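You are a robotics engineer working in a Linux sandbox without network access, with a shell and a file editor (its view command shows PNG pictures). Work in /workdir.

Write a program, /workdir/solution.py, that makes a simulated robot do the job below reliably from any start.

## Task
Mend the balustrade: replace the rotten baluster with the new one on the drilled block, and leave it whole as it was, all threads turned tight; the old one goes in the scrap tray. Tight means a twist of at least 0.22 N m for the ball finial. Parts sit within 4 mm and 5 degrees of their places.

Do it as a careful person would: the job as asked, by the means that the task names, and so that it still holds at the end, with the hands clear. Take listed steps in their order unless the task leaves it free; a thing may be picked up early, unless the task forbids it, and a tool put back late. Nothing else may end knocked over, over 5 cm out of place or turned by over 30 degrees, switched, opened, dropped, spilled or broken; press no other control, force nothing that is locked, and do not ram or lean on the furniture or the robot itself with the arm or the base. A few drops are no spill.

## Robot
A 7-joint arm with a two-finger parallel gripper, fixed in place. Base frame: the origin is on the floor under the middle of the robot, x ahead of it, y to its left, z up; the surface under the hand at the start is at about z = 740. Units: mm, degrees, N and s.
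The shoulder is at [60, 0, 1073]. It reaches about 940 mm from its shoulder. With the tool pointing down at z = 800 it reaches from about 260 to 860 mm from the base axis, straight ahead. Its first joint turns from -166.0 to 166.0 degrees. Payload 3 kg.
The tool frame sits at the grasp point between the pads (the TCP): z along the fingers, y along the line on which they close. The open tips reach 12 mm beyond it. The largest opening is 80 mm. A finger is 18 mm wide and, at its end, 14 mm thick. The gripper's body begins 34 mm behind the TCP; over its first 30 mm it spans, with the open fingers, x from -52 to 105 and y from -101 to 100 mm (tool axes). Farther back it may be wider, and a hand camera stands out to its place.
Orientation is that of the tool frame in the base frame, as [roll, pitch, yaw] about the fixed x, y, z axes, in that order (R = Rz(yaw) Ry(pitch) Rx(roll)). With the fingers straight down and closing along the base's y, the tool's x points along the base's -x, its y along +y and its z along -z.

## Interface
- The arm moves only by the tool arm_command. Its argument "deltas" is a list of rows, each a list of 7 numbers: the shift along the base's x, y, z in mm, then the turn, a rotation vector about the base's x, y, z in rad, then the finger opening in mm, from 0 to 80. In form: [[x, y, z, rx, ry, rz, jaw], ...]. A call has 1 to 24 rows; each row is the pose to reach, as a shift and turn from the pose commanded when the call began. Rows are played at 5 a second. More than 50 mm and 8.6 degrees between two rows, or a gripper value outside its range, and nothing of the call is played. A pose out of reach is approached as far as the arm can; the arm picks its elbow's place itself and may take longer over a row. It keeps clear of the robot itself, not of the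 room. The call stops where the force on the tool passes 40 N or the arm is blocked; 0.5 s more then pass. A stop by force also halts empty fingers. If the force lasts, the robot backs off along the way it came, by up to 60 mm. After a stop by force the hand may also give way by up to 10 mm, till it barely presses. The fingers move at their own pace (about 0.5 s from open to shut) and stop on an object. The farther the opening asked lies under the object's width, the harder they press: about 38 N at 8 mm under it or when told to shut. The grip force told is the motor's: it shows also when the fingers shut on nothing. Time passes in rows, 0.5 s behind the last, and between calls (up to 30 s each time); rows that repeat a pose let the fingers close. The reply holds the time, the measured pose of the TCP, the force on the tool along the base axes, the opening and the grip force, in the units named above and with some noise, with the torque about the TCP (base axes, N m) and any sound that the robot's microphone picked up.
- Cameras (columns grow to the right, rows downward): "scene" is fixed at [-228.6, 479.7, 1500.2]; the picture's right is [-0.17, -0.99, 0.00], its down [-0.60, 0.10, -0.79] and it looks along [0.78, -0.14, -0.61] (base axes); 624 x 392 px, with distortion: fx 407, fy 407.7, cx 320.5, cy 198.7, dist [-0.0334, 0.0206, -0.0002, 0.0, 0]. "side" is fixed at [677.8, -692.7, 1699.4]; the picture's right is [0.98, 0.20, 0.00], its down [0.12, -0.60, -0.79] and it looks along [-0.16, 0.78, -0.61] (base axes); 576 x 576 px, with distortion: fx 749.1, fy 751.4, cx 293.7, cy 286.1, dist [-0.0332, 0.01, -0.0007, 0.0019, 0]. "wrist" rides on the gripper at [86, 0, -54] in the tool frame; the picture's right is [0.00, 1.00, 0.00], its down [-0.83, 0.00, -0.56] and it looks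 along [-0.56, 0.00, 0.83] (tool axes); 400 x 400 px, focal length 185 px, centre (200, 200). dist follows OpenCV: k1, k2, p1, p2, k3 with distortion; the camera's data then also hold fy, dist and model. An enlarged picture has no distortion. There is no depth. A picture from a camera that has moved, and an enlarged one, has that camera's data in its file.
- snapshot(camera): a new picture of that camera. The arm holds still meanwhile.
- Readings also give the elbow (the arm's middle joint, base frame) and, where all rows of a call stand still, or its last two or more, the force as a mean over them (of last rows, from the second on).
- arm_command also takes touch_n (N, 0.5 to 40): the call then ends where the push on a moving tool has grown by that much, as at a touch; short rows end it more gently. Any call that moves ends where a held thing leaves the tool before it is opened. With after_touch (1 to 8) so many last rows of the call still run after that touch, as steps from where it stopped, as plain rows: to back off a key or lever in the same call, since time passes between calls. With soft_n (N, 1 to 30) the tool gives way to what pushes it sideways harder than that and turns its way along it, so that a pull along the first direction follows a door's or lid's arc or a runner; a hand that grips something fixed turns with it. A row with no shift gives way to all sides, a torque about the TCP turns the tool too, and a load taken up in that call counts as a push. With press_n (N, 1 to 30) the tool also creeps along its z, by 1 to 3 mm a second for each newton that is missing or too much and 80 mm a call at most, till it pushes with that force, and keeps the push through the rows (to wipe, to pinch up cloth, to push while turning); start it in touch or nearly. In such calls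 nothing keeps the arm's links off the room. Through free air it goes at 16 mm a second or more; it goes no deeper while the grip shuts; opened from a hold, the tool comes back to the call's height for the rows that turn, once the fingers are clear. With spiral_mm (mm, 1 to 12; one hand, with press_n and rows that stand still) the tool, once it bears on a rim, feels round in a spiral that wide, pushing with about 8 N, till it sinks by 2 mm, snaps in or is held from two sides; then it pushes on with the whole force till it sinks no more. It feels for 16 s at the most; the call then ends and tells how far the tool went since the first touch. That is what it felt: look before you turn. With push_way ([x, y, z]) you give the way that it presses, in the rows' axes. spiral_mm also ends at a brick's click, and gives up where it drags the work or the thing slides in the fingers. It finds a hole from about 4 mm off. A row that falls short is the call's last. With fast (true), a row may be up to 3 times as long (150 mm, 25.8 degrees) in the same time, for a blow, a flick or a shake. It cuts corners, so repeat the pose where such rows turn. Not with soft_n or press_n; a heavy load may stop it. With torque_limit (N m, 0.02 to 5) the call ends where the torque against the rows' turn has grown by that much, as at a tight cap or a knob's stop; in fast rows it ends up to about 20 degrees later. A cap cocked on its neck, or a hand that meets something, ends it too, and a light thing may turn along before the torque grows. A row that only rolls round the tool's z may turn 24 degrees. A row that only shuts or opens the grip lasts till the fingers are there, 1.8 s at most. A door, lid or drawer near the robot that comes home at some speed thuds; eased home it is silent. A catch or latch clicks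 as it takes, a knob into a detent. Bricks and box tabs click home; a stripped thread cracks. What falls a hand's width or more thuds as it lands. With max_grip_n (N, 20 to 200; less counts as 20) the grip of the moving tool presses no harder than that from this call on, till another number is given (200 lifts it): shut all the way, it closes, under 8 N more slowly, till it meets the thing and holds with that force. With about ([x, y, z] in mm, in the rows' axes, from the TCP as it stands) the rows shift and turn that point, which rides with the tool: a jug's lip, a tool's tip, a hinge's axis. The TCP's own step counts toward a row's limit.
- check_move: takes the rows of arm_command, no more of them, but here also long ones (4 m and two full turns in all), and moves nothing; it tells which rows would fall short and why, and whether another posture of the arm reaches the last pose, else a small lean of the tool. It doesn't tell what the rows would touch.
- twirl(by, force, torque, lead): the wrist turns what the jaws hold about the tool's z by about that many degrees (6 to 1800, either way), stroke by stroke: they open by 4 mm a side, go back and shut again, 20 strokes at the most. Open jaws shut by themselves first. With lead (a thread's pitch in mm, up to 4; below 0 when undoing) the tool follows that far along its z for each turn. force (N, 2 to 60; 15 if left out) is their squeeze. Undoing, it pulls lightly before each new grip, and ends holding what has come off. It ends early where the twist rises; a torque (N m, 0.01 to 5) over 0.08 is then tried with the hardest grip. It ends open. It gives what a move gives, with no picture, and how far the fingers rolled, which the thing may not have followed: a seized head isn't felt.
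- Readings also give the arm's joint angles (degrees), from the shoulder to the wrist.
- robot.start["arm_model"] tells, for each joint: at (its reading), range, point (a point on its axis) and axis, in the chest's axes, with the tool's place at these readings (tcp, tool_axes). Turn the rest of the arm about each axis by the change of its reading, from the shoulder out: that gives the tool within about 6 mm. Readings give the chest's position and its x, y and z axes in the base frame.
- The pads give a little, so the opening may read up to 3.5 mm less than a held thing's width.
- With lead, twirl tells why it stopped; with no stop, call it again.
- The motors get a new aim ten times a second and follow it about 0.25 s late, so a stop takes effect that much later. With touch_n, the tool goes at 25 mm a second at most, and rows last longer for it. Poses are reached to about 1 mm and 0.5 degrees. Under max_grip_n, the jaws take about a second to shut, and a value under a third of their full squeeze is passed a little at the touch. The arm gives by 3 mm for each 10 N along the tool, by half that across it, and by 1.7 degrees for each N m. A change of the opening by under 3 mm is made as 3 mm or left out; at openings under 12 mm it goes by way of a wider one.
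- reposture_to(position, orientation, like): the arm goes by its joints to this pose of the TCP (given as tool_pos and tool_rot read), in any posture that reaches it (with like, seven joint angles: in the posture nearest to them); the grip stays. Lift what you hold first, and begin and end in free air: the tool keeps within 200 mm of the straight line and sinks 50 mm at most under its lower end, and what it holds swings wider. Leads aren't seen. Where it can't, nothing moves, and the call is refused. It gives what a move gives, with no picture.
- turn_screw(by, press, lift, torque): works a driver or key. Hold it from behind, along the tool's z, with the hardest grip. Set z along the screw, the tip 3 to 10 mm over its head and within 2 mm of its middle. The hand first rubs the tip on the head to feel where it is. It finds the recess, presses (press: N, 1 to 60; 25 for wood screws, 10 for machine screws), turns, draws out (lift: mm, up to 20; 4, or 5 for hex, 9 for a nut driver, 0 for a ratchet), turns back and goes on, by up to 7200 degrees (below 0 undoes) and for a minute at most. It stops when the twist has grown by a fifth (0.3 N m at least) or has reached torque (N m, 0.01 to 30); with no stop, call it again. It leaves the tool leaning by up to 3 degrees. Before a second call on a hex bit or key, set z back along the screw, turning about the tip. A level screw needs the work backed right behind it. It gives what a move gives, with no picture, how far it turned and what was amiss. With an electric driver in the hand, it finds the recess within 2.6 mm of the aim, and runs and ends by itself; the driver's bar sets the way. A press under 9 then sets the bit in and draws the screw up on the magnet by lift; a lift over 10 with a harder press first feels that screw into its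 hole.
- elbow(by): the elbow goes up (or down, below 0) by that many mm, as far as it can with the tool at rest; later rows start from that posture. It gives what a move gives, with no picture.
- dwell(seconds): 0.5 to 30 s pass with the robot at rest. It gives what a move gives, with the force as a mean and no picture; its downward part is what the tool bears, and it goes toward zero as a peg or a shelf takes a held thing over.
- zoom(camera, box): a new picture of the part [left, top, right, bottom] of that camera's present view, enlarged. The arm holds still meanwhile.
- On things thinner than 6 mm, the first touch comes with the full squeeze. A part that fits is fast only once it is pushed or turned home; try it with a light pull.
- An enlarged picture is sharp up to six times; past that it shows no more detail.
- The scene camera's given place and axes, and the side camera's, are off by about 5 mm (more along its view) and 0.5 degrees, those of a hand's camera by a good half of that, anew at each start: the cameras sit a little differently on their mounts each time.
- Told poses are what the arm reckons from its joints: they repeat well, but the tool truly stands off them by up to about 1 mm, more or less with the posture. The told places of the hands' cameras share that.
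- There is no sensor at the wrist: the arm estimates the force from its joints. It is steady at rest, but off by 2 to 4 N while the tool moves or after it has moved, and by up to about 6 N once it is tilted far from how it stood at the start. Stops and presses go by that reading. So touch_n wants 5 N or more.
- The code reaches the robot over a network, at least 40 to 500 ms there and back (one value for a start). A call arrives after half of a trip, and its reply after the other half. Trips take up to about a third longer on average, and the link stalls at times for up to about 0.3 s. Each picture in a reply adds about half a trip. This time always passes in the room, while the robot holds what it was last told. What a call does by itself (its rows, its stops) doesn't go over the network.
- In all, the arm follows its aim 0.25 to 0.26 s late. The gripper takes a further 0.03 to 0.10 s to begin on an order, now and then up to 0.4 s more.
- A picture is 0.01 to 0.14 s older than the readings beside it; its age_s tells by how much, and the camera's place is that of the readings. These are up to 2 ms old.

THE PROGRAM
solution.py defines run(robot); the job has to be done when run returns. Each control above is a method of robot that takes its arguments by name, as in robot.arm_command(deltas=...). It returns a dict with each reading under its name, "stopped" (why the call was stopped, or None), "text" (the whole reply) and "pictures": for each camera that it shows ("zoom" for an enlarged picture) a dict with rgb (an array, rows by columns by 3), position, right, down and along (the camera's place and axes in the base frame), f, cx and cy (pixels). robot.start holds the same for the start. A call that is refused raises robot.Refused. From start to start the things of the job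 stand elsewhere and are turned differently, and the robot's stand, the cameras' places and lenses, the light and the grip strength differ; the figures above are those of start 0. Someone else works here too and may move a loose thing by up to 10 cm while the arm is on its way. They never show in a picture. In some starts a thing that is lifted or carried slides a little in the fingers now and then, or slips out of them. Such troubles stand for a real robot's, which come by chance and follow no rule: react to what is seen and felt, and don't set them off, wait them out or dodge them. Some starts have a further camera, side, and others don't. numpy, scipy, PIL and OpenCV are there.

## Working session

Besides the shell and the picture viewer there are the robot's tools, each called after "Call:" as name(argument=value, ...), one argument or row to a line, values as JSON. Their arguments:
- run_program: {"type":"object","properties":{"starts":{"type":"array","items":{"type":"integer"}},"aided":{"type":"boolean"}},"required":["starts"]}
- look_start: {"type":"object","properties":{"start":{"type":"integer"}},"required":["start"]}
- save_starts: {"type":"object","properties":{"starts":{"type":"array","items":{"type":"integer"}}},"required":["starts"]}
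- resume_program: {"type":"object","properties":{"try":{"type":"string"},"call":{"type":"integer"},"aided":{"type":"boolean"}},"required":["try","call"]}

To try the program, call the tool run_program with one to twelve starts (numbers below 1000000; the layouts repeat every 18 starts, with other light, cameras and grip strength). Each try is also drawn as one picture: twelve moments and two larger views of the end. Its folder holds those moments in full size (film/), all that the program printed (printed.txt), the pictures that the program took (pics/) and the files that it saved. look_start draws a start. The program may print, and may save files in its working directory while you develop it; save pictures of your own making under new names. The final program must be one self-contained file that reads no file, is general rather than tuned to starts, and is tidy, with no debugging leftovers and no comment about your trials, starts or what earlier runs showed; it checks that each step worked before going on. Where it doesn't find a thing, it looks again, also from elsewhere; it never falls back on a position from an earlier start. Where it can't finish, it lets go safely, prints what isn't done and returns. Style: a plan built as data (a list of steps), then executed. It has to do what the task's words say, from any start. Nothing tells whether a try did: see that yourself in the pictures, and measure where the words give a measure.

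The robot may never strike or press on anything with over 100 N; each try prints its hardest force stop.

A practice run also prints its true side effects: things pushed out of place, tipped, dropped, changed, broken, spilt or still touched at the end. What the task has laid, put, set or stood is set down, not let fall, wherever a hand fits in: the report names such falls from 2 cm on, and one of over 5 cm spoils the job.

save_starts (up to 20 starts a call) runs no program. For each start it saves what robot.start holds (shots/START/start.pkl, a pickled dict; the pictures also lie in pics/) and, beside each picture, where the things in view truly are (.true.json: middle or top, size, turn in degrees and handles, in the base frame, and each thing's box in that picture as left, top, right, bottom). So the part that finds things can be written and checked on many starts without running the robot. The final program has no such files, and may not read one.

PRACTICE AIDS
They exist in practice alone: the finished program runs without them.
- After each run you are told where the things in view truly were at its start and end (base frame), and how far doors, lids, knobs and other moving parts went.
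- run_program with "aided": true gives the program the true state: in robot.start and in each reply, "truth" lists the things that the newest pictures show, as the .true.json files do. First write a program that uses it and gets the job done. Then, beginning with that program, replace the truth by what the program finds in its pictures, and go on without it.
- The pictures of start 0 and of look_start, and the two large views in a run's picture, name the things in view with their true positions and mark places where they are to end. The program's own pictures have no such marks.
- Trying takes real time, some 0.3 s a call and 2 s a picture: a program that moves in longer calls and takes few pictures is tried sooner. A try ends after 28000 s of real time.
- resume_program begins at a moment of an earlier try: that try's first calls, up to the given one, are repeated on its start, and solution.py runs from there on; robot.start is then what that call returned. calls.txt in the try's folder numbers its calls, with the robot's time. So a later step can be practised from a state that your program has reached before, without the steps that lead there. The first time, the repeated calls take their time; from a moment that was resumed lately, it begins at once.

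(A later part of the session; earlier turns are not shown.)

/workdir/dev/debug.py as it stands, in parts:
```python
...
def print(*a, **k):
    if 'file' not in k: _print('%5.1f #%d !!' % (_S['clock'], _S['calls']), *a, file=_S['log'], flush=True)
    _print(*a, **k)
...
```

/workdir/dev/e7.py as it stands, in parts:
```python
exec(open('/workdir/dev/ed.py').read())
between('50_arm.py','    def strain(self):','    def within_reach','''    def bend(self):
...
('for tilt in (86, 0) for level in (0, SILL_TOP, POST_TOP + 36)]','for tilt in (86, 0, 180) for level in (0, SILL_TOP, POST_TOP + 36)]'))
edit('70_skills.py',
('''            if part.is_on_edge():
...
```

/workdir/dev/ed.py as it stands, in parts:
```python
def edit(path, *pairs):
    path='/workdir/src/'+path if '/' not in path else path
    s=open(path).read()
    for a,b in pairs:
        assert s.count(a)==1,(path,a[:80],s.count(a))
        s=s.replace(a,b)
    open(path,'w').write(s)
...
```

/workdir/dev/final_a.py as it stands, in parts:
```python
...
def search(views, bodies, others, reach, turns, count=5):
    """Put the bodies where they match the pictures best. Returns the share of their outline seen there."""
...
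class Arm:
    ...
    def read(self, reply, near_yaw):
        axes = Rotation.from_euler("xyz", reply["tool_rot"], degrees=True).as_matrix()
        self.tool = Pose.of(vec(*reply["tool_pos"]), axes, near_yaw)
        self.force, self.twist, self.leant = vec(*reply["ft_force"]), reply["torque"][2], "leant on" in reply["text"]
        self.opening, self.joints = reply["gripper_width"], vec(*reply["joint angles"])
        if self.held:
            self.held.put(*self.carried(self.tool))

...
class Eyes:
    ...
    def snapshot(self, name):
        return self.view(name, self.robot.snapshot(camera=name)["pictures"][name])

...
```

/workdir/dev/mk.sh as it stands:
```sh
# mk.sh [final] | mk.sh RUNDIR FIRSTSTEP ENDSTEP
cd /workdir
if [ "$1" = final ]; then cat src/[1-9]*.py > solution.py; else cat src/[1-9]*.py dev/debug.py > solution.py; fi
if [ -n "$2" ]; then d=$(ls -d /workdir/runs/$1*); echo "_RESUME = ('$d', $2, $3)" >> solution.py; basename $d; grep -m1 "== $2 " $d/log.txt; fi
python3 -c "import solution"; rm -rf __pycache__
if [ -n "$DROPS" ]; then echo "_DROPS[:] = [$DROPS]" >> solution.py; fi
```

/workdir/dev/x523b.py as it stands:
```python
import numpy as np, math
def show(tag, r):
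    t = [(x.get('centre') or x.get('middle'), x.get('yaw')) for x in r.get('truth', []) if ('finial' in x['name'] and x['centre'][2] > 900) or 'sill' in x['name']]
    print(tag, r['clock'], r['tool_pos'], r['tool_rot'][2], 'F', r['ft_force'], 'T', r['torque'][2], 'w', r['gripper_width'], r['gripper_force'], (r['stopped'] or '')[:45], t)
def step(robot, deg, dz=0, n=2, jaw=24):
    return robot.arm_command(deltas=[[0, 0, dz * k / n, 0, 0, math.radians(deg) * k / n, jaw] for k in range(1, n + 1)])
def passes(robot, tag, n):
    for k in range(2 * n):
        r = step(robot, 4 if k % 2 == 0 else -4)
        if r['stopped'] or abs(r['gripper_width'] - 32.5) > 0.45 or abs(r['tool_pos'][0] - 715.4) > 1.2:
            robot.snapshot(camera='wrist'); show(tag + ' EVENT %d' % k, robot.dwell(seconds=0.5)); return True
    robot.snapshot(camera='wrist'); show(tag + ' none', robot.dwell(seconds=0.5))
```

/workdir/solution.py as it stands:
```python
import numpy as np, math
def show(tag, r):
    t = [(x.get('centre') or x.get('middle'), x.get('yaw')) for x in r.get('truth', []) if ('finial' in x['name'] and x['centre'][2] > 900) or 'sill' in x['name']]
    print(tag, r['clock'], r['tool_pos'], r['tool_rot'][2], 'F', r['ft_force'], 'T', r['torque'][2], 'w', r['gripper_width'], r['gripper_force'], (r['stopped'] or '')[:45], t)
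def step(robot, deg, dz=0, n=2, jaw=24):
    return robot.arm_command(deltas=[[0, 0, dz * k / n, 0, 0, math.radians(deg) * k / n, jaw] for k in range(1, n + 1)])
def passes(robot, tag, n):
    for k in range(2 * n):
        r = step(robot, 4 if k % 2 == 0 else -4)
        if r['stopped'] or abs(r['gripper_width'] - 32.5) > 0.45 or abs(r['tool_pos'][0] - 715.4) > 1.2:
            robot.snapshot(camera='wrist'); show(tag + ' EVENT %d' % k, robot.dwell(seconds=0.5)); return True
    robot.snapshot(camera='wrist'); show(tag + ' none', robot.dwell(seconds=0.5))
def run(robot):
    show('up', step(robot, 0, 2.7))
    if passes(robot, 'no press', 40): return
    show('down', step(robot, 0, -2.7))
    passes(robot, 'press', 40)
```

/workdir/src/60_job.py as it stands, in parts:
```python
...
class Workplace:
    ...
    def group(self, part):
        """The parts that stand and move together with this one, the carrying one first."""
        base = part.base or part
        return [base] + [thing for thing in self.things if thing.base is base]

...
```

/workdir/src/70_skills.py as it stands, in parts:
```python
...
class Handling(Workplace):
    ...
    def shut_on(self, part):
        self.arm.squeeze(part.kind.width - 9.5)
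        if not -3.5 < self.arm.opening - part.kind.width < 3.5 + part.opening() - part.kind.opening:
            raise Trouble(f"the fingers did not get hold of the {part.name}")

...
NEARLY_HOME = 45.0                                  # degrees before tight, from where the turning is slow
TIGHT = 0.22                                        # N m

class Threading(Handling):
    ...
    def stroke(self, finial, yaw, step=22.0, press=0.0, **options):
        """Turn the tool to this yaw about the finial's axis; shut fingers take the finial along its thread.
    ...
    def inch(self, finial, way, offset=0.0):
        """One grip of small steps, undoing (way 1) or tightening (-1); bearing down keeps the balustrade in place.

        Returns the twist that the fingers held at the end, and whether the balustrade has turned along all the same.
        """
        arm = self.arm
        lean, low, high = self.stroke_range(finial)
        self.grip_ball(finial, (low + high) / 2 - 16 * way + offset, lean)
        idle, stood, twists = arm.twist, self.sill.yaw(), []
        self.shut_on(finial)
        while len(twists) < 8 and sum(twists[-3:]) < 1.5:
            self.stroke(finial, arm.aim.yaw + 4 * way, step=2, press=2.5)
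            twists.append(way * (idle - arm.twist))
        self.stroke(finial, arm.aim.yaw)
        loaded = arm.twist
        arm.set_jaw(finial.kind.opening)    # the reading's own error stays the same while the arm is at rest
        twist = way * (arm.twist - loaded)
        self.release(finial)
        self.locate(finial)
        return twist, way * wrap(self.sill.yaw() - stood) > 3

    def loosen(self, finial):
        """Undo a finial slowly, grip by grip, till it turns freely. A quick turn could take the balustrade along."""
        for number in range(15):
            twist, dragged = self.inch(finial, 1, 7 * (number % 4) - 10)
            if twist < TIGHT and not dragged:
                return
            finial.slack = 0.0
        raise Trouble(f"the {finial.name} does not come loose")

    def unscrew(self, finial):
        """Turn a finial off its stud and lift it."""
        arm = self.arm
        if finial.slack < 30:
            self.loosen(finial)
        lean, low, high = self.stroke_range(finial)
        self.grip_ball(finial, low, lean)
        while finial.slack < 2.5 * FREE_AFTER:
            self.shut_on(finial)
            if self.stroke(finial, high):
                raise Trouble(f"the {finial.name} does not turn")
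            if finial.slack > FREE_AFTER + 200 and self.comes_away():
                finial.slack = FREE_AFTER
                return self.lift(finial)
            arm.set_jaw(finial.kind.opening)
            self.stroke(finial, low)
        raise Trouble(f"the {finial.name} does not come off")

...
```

```bash
cd /workdir; cp dev/x523b.py solution.py; cat >> solution.py <<'E'
def look(robot, tag):
    robot.snapshot(camera='wrist'); show(tag, robot.dwell(seconds=0.5))
def run(robot):
    step(robot, 0, 0, 1, 52); step(robot, 0, 0, 1, 52)
    robot.arm_command(deltas=[[-0.4, -1.0, -6.5, 0, 0, 0, 52]]); step(robot, -30, 0, 4, 52)
    look(robot, 'open')
    for jaw, press, n, deg in ((24, 6, 24, 48), (0, 6, 24, 48), (0, 10, 24, 24), (0, 10, 8, 64)):
        robot.arm_command(deltas=[[0, 0, 0, 0, 0, 0, j] for j in (48, 44, 40, 36, 32, 28, jaw)], max_grip_n=200)
        step(robot, 0, -press, 2, jaw)
        show('turn', step(robot, deg, 0, n, jaw))
        step(robot, 0, press, 2, jaw); step(robot, 0, 0, 1, 52); step(robot, -deg, 0, 8, 52)
        look(robot, 'after %s' % ((jaw, press, n, deg),))
    r = robot.twirl(by=-20, force=60, torque=2); print(r['text'][-400:]); show('twirl', r); look(robot, 'after twirl')
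E
```

```text
(no output)
```

Call:
resume_program(
  try="086_start523",
  call=148,
  aided=true,
)

```text
start 523: the program ran to its end; ended at 392 s after 41 calls; force stops 0; side effects: none; picture: runs/092_start523/film.png
truly, at the start (base frame, mm): balustrade sill middle [782.0, 310.0, 846.0], turned -61.0 degrees; baluster middle [743.0, 381.0, 841.0], turned -61.0 degrees; baluster middle [522.0, 147.0, 829.0], turned -54.0 degrees; baluster middle [796.0, 286.0, 841.0], turned -61.0 degrees; baluster middle [822.0, 239.0, 841.0], turned -61.0 degrees; drilled rail middle [782.0, 310.0, 913.0], turned -61.0 degrees; handrail middle [782.0, 310.0, 931.0], turned -61.0 degrees; ball finial middle [716.0, 428.0, 965.0], turned -61.0 degrees; ball finial middle [849.0, 192.0, 965.0], turned -61.0 degrees; rotten baluster middle [769.0, 333.0, 841.0], turned -61.0 degrees; scrap tray top [452.0, 442.0, 744.0], turned -26.0 degrees; drilled block middle [522.0, 147.0, 752.0], turned -54.0 degrees
truly, at the end (base frame, mm): balustrade sill middle [772.0, 296.0, 846.0], turned -54.0 degrees; baluster middle [724.0, 361.0, 841.0], turned -56.0 degrees; baluster middle [522.0, 147.0, 829.0], turned -54.0 degrees; baluster middle [788.0, 275.0, 841.0], turned -53.0 degrees; baluster middle [821.0, 231.0, 841.0], turned -53.0 degrees; drilled rail middle [773.0, 297.0, 913.0], turned -54.0 degrees; handrail middle [773.0, 297.0, 931.0], turned -54.0 degrees; ball finial middle [692.0, 405.0, 965.0], turned -100.0 degrees; ball finial middle [575.0, 397.0, 763.0], turned -174.0 degrees; rotten baluster middle [756.0, 318.0, 841.0], turned -54.0 degrees; scrap tray top [452.0, 442.0, 744.0], turned -26.0 degrees; scrap tray middle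 [452.0, 442.0, 755.0], turned -26.0 degrees; leaflet middle [534.0, 738.0, 873.0], turned -36.0 degrees; drilled block middle [522.0, 147.0, 752.0], turned -54.0 degrees
open 333.3 [715.9, 428.1, 970.6] -151.8 F [0.4, -0.3, 1.1] T -0.06 w 52.0 0.0  [([782.0, 311.0, 846.0], -60.0), ([715.0, 429.0, 965.0], -110.0)]
turn 342.0 [714.6, 430.3, 970.4] -104.6 F [0.7, 4.4, 7.8] T -0.57 w 32.8 42.9  [([782.0, 311.0, 846.0], -60.0), ([714.0, 428.0, 965.0], -109.0)]
after (24, 6, 24, 48) 347.8 [715.4, 428.1, 970.7] -151.7 F [0.4, 0.0, 1.0] T -0.03 w 51.6 0.2  [([782.0, 311.0, 846.0], -60.0), ([714.0, 428.0, 965.0], -109.0)]
turn 356.2 [713.6, 430.7, 970.0] -105.0 F [-5.3, 4.2, 10.1] T -0.66 w 32.8 44.1  [([781.0, 310.0, 846.0], -59.0), ([712.0, 426.0, 965.0], -107.0)]
after (0, 6, 24, 48) 362.3 [715.6, 427.7, 970.0] -151.8 F [-0.2, -0.2, 0.2] T -0.03 w 52.0 0.1  [([781.0, 309.0, 846.0], -59.0), ([712.0, 425.0, 965.0], -107.0)]
turn 371.4 [715.4, 430.6, 969.0] -127.9 F [1.7, 6.4, 11.9] T -0.37 w 32.2 44.1  [([780.0, 309.0, 846.0], -59.0), ([711.0, 425.0, 965.0], -106.0)]
after (0, 10, 24, 24) 377.7 [715.6, 427.8, 970.7] -151.7 F [-0.4, -0.4, 0.7] T 0.02 w 52.0 0.1  [([780.0, 309.0, 846.0], -59.0), ([710.0, 424.0, 965.0], -106.0)]
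turn 382.6 [715.0, 428.2, 959.9] -103.8 F [-0.3, 1.2, 1.5] T -0.02 w 0.0 32.8 stopped in row 7: the held thing left the too [([780.0, 293.0, 846.0], -56.0), ([705.0, 405.0, 965.0], -103.0)]
after (0, 10, 8, 64) 388.1 [716.2, 427.1, 970.9] -168.0 F [3.1, -0.9, 0.9] T 0.07 w 52.4 1.1  [([776.0, 290.0, 847.0], -56.0), ([697.0, 399.0, 966.0], -103.0)]
.1, -167.7]
ft_force: [0.5, -0.1, 1.3]
mean force: [0.55, -0.11, 1.31]
torque: [0.04, -0.07, -0.06]
gripper_width: 0.0
gripper_force: 34.1
joint angles: [30.9, 53.5, 4.4, 51.3, -3.9, 75.3, 22.2]
elbow: [317.2, 161.0, 1195.0]
chest position: [-0.0, 0.1, 1073.1]
chest axes: [[1.0, 0.0, 0.0], [0.0, 1.0, 0.0], [0.0, 0.0, 1.0]]
fingers rolled: 0.0
strokes: 0
stopped: the jaws are shut, and hold nothing
twirl 390.5 [716.3, 427.8, 970.6] -167.7 F [0.5, -0.1, 1.3] T -0.06 w 0.0 34.1 the jaws are shut, and hold nothing [([772.0, 296.0, 846.0], -54.0), ([692.0, 405.0, 965.0], -100.0)]
after twirl 391.7 [716.3, 427.8, 970.6] -167.7 F [0.5, -0.1, 1.2] T -0.07 w 0.0 33.5  [([772.0, 296.0, 846.0], -54.0), ([692.0, 405.0, 965.0], -100.0)]
```

```bash
cd /workdir; python3 - <<'E'
import glob,re,numpy as np,collections
tot=collections.Counter(); T=collections.defaultdict(list)
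for d in sorted(glob.glob('runs/0[4-8]*/log.txt')):
    step=None; prev=None;k=0
    for l in open(d):
        m=re.search(r'== (\d+) ',l)
        if m: step=int(m.group(1))
        m=re.search(r'#(\d+) +(inch<loosen<unscrew|inch<tighten<screw_on|unscrew<take_off_finial<f|spin_down<tighten<screw_on) (\d+) (\{.*?\})? *\[(.*?)\] F \[(.*?)\] Tz (\S+) w (\S+)',l)
        if not m: prev=None; continue
        p=np.array(m.group(5).split(),float); w=float(m.group(8)); kind=m.group(2)[:9]
        if m.group(4) and 'max_grip' in m.group(4): k=0; prev=(p,w); continue
        k+=1
        if prev is not None and w<40:
            tot[kind]+=1
            if kind=='inch<loos' and '523' not in d: T[step,k].append(-float(m.group(7)))
            dp=p-prev[0]
            if kind!='inch<tigh' and (abs(dp[2])>2.5 or np.hypot(*dp[:2])>(1.5 if kind=='inch<loos' else 3.5)): print(d[5:-8],'L%d'%(int(d.split('start')[1][:-8])%18),step,kind,'#'+m.group(1),k,dp.round(1),prev[1],w,m.group(7))
        prev=(p,w) if w<40 else None
print(tot)
for k in sorted(T): print(k,len(T[k]),np.round(np.mean(T[k]),2),end='; ')
E
```

```text
086_start523 L1 3 inch<loos #148 2 [0.3 1.6 7. ] 32.6 32.0 -0.4
086_start523 L1 3 inch<loos #465 8 [ 0.8 -2.1  0.3] 32.0 32.2 -0.48
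Counter({'inch<tigh': 3022, 'unscrew<t': 1700, 'inch<loos': 1435, 'spin_down': 1108})
(2, 1) 74 0.05; (2, 2) 74 0.02; (2, 3) 74 0.0; (2, 4) 74 -0.0; (2, 5) 74 0.01; (2, 6) 74 0.01; (2, 7) 74 0.01; (2, 8) 74 -0.01; (2, 9) 74 -0.02; (3, 1) 71 0.07; (3, 2) 71 0.04; (3, 3) 71 0.02; (3, 4) 71 -0.0; (3, 5) 71 0.01; (3, 6) 71 0.02; (3, 7) 71 0.01; (3, 8) 71 -0.0; (3, 9) 71 -0.01; 
```

```bash
cd /workdir; sed -i 's/ or abs(r\[.gripper_width.\] - 32.5) > 0.45 or/ or abs(r["torque"][2]) > 0.4 or/' dev/x523b.py; cp dev/x523b.py solution.py; cat >> solution.py <<'E'
def run(robot):
    robot.dwell(seconds=2); passes(robot, 'press', 25)
E
```

```text
(no output)
```

Call:
resume_program(
  try="086_start523",
  call=147,
  aided=true,
)

```text
start 523: the program ran to its end; ended at 380 s after 53 calls; force stops 0; side effects: grille finial is still touched; picture: runs/093_start523/film.png
truly, at the start (base frame, mm): balustrade sill middle [782.0, 310.0, 846.0], turned -61.0 degrees; baluster middle [743.0, 381.0, 841.0], turned -61.0 degrees; baluster middle [522.0, 147.0, 829.0], turned -54.0 degrees; baluster middle [796.0, 286.0, 841.0], turned -61.0 degrees; baluster middle [822.0, 239.0, 841.0], turned -61.0 degrees; drilled rail middle [782.0, 310.0, 913.0], turned -61.0 degrees; handrail middle [782.0, 310.0, 931.0], turned -61.0 degrees; ball finial middle [716.0, 428.0, 965.0], turned -61.0 degrees; ball finial middle [849.0, 192.0, 965.0], turned -61.0 degrees; rotten baluster middle [769.0, 333.0, 841.0], turned -61.0 degrees; scrap tray top [452.0, 442.0, 744.0], turned -26.0 degrees; drilled block middle [522.0, 147.0, 752.0], turned -54.0 degrees
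truly, at the end (base frame, mm): balustrade sill middle [782.0, 311.0, 846.0], turned -61.0 degrees; baluster middle [742.0, 381.0, 841.0], turned -61.0 degrees; baluster middle [522.0, 147.0, 829.0], turned -54.0 degrees; baluster middle [795.0, 287.0, 841.0], turned -61.0 degrees; baluster middle [821.0, 240.0, 841.0], turned -61.0 degrees; drilled rail middle [782.0, 311.0, 913.0], turned -61.0 degrees; handrail middle [782.0, 311.0, 931.0], turned -61.0 degrees; ball finial middle [716.0, 428.0, 965.0], turned -55.0 degrees; ball finial middle [575.0, 397.0, 763.0], turned -174.0 degrees; rotten baluster middle [769.0, 334.0, 841.0], turned -61.0 degrees; scrap tray top [452.0, 442.0, 744.0], turned -26.0 degrees; scrap tray middle [452.0, 442.0, 755.0], turned -26.0 degrees; leaflet middle [534.0, 738.0, 873.0], turned -36.0 degrees; drilled block middle [522.0, 147.0, 752.0], turned -54.0 degrees
press none 380.0 [715.5, 427.6, 970.3] -123.9 F [-1.6, -1.5, 4.8] T 0.15 w 32.2 40.2  [([782.0, 311.0, 846.0], -61.0), ([716.0, 428.0, 965.0], -55.0)]
```

```bash
cd /workdir; cp dev/x523b.py solution.py; cat >> solution.py <<'E'
def run(robot):
    robot.dwell(seconds=0.7); passes(robot, 'press', 25)
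E
```

```text
(no output)
```

Call:
resume_program(
  try="083_start505",
  call=142,
  aided=true,
)

```text
start 505: the program ran to its end; ended at 379 s after 53 calls; force stops 0; side effects: grille finial is still touched; picture: runs/094_start505/film.png
truly, at the start (base frame, mm): balustrade sill middle [782.0, 310.0, 846.0], turned -61.0 degrees; baluster middle [743.0, 381.0, 841.0], turned -61.0 degrees; baluster middle [522.0, 147.0, 829.0], turned -54.0 degrees; baluster middle [796.0, 287.0, 841.0], turned -61.0 degrees; baluster middle [822.0, 239.0, 841.0], turned -61.0 degrees; drilled rail middle [782.0, 310.0, 913.0], turned -61.0 degrees; handrail middle [782.0, 310.0, 931.0], turned -61.0 degrees; ball finial middle [716.0, 428.0, 965.0], turned -61.0 degrees; ball finial middle [848.0, 192.0, 965.0], turned -61.0 degrees; rotten baluster middle [769.0, 334.0, 841.0], turned -61.0 degrees; scrap tray top [452.0, 442.0, 744.0], turned -26.0 degrees
truly, at the end (base frame, mm): balustrade sill middle [782.0, 311.0, 846.0], turned -61.0 degrees; baluster middle [742.0, 382.0, 841.0], turned -61.0 degrees; baluster middle [522.0, 147.0, 829.0], turned -54.0 degrees; baluster middle [795.0, 288.0, 841.0], turned -61.0 degrees; baluster middle [821.0, 240.0, 841.0], turned -61.0 degrees; drilled rail middle [782.0, 311.0, 913.0], turned -61.0 degrees; handrail middle [782.0, 311.0, 931.0], turned -61.0 degrees; ball finial middle [716.0, 429.0, 965.0], turned -55.0 degrees; ball finial middle [802.0, -32.0, 763.0], turned 93.0 degrees; rotten baluster middle [768.0, 335.0, 841.0], turned -61.0 degrees; scrap tray top [452.0, 442.0, 744.0], turned -26.0 degrees; scrap tray middle [452.0, 442.0, 755.0], turned -26.0 degrees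; leaflet middle [534.0, 738.0, 873.0], turned -36.0 degrees; drilled block middle [522.0, 147.0, 752.0], turned -54.0 degrees
press none 378.9 [716.1, 429.5, 970.1] -123.9 F [0.3, -0.2, 5.0] T 0.21 w 32.3 37.4  [([782.0, 311.0, 846.0], -61.0), ([716.0, 429.0, 965.0], -55.0)]
```

```bash
cd /workdir; cp dev/x523b.py solution.py; cat >> solution.py <<'E'
def run(robot):
    show('up', step(robot, 0, 2.7)); passes(robot, 'no press', 25)
E
sed -i 's/- 715.4) > 1.2/- robot.start["tool_pos"][0]) > 1.2/' solution.py
```

```text
(no output)
```

Call:
resume_program(
  try="083_start505",
  call=142,
  aided=true,
)

```text
start 505: the program ran to its end; ended at 378 s after 53 calls; force stops 0; side effects: grille finial is still touched; picture: runs/095_start505/film.png
truly, at the start (base frame, mm): balustrade sill middle [782.0, 310.0, 846.0], turned -61.0 degrees; baluster middle [743.0, 381.0, 841.0], turned -61.0 degrees; baluster middle [522.0, 147.0, 829.0], turned -54.0 degrees; baluster middle [796.0, 287.0, 841.0], turned -61.0 degrees; baluster middle [822.0, 239.0, 841.0], turned -61.0 degrees; drilled rail middle [782.0, 310.0, 913.0], turned -61.0 degrees; handrail middle [782.0, 310.0, 931.0], turned -61.0 degrees; ball finial middle [716.0, 428.0, 965.0], turned -61.0 degrees; ball finial middle [848.0, 192.0, 965.0], turned -61.0 degrees; rotten baluster middle [769.0, 334.0, 841.0], turned -61.0 degrees; scrap tray top [452.0, 442.0, 744.0], turned -26.0 degrees
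truly, at the end (base frame, mm): balustrade sill middle [782.0, 311.0, 846.0], turned -61.0 degrees; baluster middle [742.0, 382.0, 841.0], turned -61.0 degrees; baluster middle [522.0, 147.0, 829.0], turned -54.0 degrees; baluster middle [795.0, 288.0, 841.0], turned -61.0 degrees; baluster middle [821.0, 240.0, 841.0], turned -61.0 degrees; drilled rail middle [782.0, 311.0, 913.0], turned -61.0 degrees; handrail middle [782.0, 311.0, 931.0], turned -61.0 degrees; ball finial middle [716.0, 429.0, 965.0], turned -55.0 degrees; ball finial middle [802.0, -32.0, 763.0], turned 93.0 degrees; rotten baluster middle [768.0, 335.0, 841.0], turned -61.0 degrees; scrap tray top [452.0, 442.0, 744.0], turned -26.0 degrees; scrap tray middle [452.0, 442.0, 755.0], turned -26.0 degrees; leaflet middle [534.0, 738.0, 873.0], turned -36.0 degrees; drilled block middle [522.0, 147.0, 752.0], turned -54.0 degrees
up 326.2 [716.1, 429.4, 969.8] -124.2 F [0.7, -0.3, 0.0] T -0.03 w 32.6 38.3  [([782.0, 311.0, 846.0], -61.0), ([716.0, 429.0, 965.0], -57.0)]
no press none 377.8 [716.1, 429.4, 970.2] -123.9 F [-0.3, 0.9, -1.2] T 0.08 w 32.3 37.7  [([782.0, 311.0, 846.0], -61.0), ([716.0, 429.0, 965.0], -55.0)]
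```

```bash
cd /workdir; python3 - <<'E'
exec(open('/workdir/dev/ed.py').read())
edit('70_skills.py',
("""        idle, stood, twists = arm.twist, self.sill.yaw(), []
        self.shut_on(finial)
        while len(twists) < 8 and sum(twists[-3:]) < 1.5:
            self.stroke(finial, arm.aim.yaw + 4 * way, step=2, press=2.5)
            twists.append(way * (idle - arm.twist))
""",
"""        idle, stood, twists, turned = arm.twist, self.sill.yaw(), [], 0
        self.shut_on(finial)
        while turned < SLOW_TURN and sum(twists[-3:]) < 1.5:
            angle = min(14 if way > 0 and twists and max(twists) < TIGHT else 4, SLOW_TURN - turned)
            self.stroke(finial, arm.aim.yaw + angle * way, step=angle / 1.9, press=2.5)
            twists.append(way * (idle - arm.twist))
            turned += angle
"""),
("(low + high) / 2 - 16 * way + offset","(low + high - SLOW_TURN * way) / 2 + offset"),
("""            twist, dragged = self.inch(finial, 1, 7 * (number % 4) - 10)
            if twist < TIGHT and not dragged:
                return
            finial.slack = 0.0
""",
"""            finial.slack = 0.0
            twist, dragged = self.inch(finial, 1, 7 * (number % 4) - 10)
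            if twist < TIGHT and not dragged and finial.slack > SLOW_TURN - 3:
                return
"""),
("        if finial.slack < 30:\n","        if finial.slack < NEARLY_HOME:\n"),
("TIGHT = 0.22 ", "SLOW_TURN = 32                                      # degrees of slow turning for each grip\nTIGHT = 0.22 "))
E
awk 'length>120{print FILENAME": "FNR}' src/*.py; grep -B3 -A3 FORCE runs/086_start524/log.txt | sed -E 's/ +/ /g' | cut -c1-210; grep -B4 -A1 "not reached" runs/086_start517/log.txt | sed -E 's/ +/ /g' | cut -c1-210; echo; grep -h -A1 FORCE runs/0[678]*/log.txt | grep -v FORCE | grep -v '^--' | sed -E 's/ +/ /g' | cut -c1-150
```

```text
481.7 #221 hop<travel<set_down 14 [280.5 550. 808.3] F [-1.2 -0.7 -1. ] Tz -0.03 w 50.0 J 44 34 23 116 -24 33 -144 sw -15
481.7 #222 fit22 check_hold<set_down v26 handrail 1 0.80 [280.4 549.6 804.8] yaw -131.8 tilt 0.3 d [ 0.1 -0.1 -0.2] 
483.1 #223 move<set_down<take_off_rail 1 [280.7 550.3 804.2] F [-0.3 0. -0.6] Tz -0.02 w 50.0 J 44 34 23 116 -24 33 -143 sw -15
485.2 #224 FORCE stopped in row 5: the force on the tool passed its limit at 40 N (the readings are from after the stop); the commanded pose is now the measured one
485.2 #224 set_down<take_off_rail<f 10 {'touch_n': 6} [280.3 550.6 774.4] F [-0.9 -1. 1. ] Tz -0.02 w 40.0 stopped in row 5: the force on the tool passed its limit at 40 N (the readings are from af J 45 38 21 1
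485.2 #224 !! lift the handrail off: the handrail slipped out
486.1 #225 recover<g<attempt 1 [280.3 550.6 774.4] F [-0.6 -0.4 0.6] Tz -0.01 w 58.0 J 45 38 21 115 -26 31 -142 sw -16
995.1 #497 set_down<stand_up<fetch 10 {'touch_n': 6} [315.7 431.7 778.8] F [-2.2 -1.1 5.3] Tz 0.16 w 31.7 J 120 44 -49 132 7 25 102 sw 33
997.1 #498 let_go<release<set_down 1 [315.7 431.7 778.8] F [-0.3 -0.4 1. ] Tz 0.16 w 51.9 J 120 44 -49 132 7 25 102 sw 33
998.5 #499 move<release<set_down 4 [296.8 442.4 816.1] F [-0.8 -1.5 1.1] Tz 0.1 w 51.9 J 126 39 -54 133 5 30 103 sw 32
1000.7 #500 hop<travel<look_from_above 15 [ 296.7 442.6 1041.6] F [-0.5 -0.5 1.5] Tz -0.01 w 51.9 out of reach, approached as far as the arm can: row 7 (row 7: the arm would meet the robot's body; short by 9.0 
1000.7 #500 !! screw the second finial tight: the arm was stopped (the pose was not reached)
1000.7 #500 == 11 screw the second finial tight

437.6 #207 let_go<release<set_down 1 [198.1 569.1 752.9] F [ 0.3 -0.2 -0.2] Tz 0.0 w 54.0 stopped in row 1: the force on the tool passed its limit at 
984.2 #533 inch<tighten<screw_on 8 {'max_grip_n': 200} [581.3 486.4 971.1] F [-2. -0.2 1.9] Tz -0.09 w 32.9 stopped in row 8: the force on the tool pa
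773.1 #381 move<reach_for<take 2 [219.5 410.3 766.4] F [-1.5 0. 1. ] Tz 0.0 w 52.2 stopped in row 2: the force on the tool passed its limit at 40 N (t
337.5 #167 pull<lift<_l 9 {'touch_n': 9} [672. 357.8 932.6] F [ 0.5 -0.5 -0.7] Tz 0.15 w 50.0 stopped in row 1: the force on the tool passed its limit
682.9 #349 take<put_rail_back<f 7 {'max_grip_n': 200} [339.2 311.1 756.6] F [1.4 0.9 0.3] Tz 0.2 w 50.6 stopped in row 4: the force on the tool passed
485.2 #224 set_down<take_off_rail<f 10 {'touch_n': 6} [280.3 550.6 774.4] F [-0.9 -1. 1. ] Tz -0.02 w 40.0 stopped in row 5: the force on the tool pas
```

```bash
cd /workdir; cp -r src dev/src_v9; sh dev/mk.sh final; cp solution.py dev/final_b.py; md5sum solution.py; sed -n '/def inch/,/def unscrew/p' solution.py
```

```text
ce5ad0f01e4c8e4497b852caa3cd7e8e  solution.py
    def inch(self, finial, way, offset=0.0):
        """One grip of small steps, undoing (way 1) or tightening (-1); bearing down keeps the balustrade in place.

        Returns the twist that the fingers held at the end, and whether the balustrade has turned along all the same.
        """
        arm = self.arm
        lean, low, high = self.stroke_range(finial)
        self.grip_ball(finial, (low + high - SLOW_TURN * way) / 2 + offset, lean)
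        idle, stood, twists, turned = arm.twist, self.sill.yaw(), [], 0
        self.shut_on(finial)
        while turned < SLOW_TURN and sum(twists[-3:]) < 1.5:
            angle = min(14 if way > 0 and twists and max(twists) < TIGHT else 4, SLOW_TURN - turned)
            self.stroke(finial, arm.aim.yaw + angle * way, step=angle / 1.9, press=2.5)
            twists.append(way * (idle - arm.twist))
            turned += angle
        self.stroke(finial, arm.aim.yaw)
        loaded = arm.twist
        arm.set_jaw(finial.kind.opening)    # the reading's own error stays the same while the arm is at rest
        twist = way * (arm.twist - loaded)
        self.release(finial)
        self.locate(finial)
        return twist, way * wrap(self.sill.yaw() - stood) > 3

    def loosen(self, finial):
        """Undo a finial slowly, grip by grip, till it turns freely. A quick turn could take the balustrade along."""
        for number in range(15):
            finial.slack = 0.0
            twist, dragged = self.inch(finial, 1, 7 * (number % 4) - 10)
            if twist < TIGHT and not dragged and finial.slack > SLOW_TURN - 3:
                return
        raise Trouble(f"the {finial.name} does not come loose")

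    def unscrew(self, finial):
```

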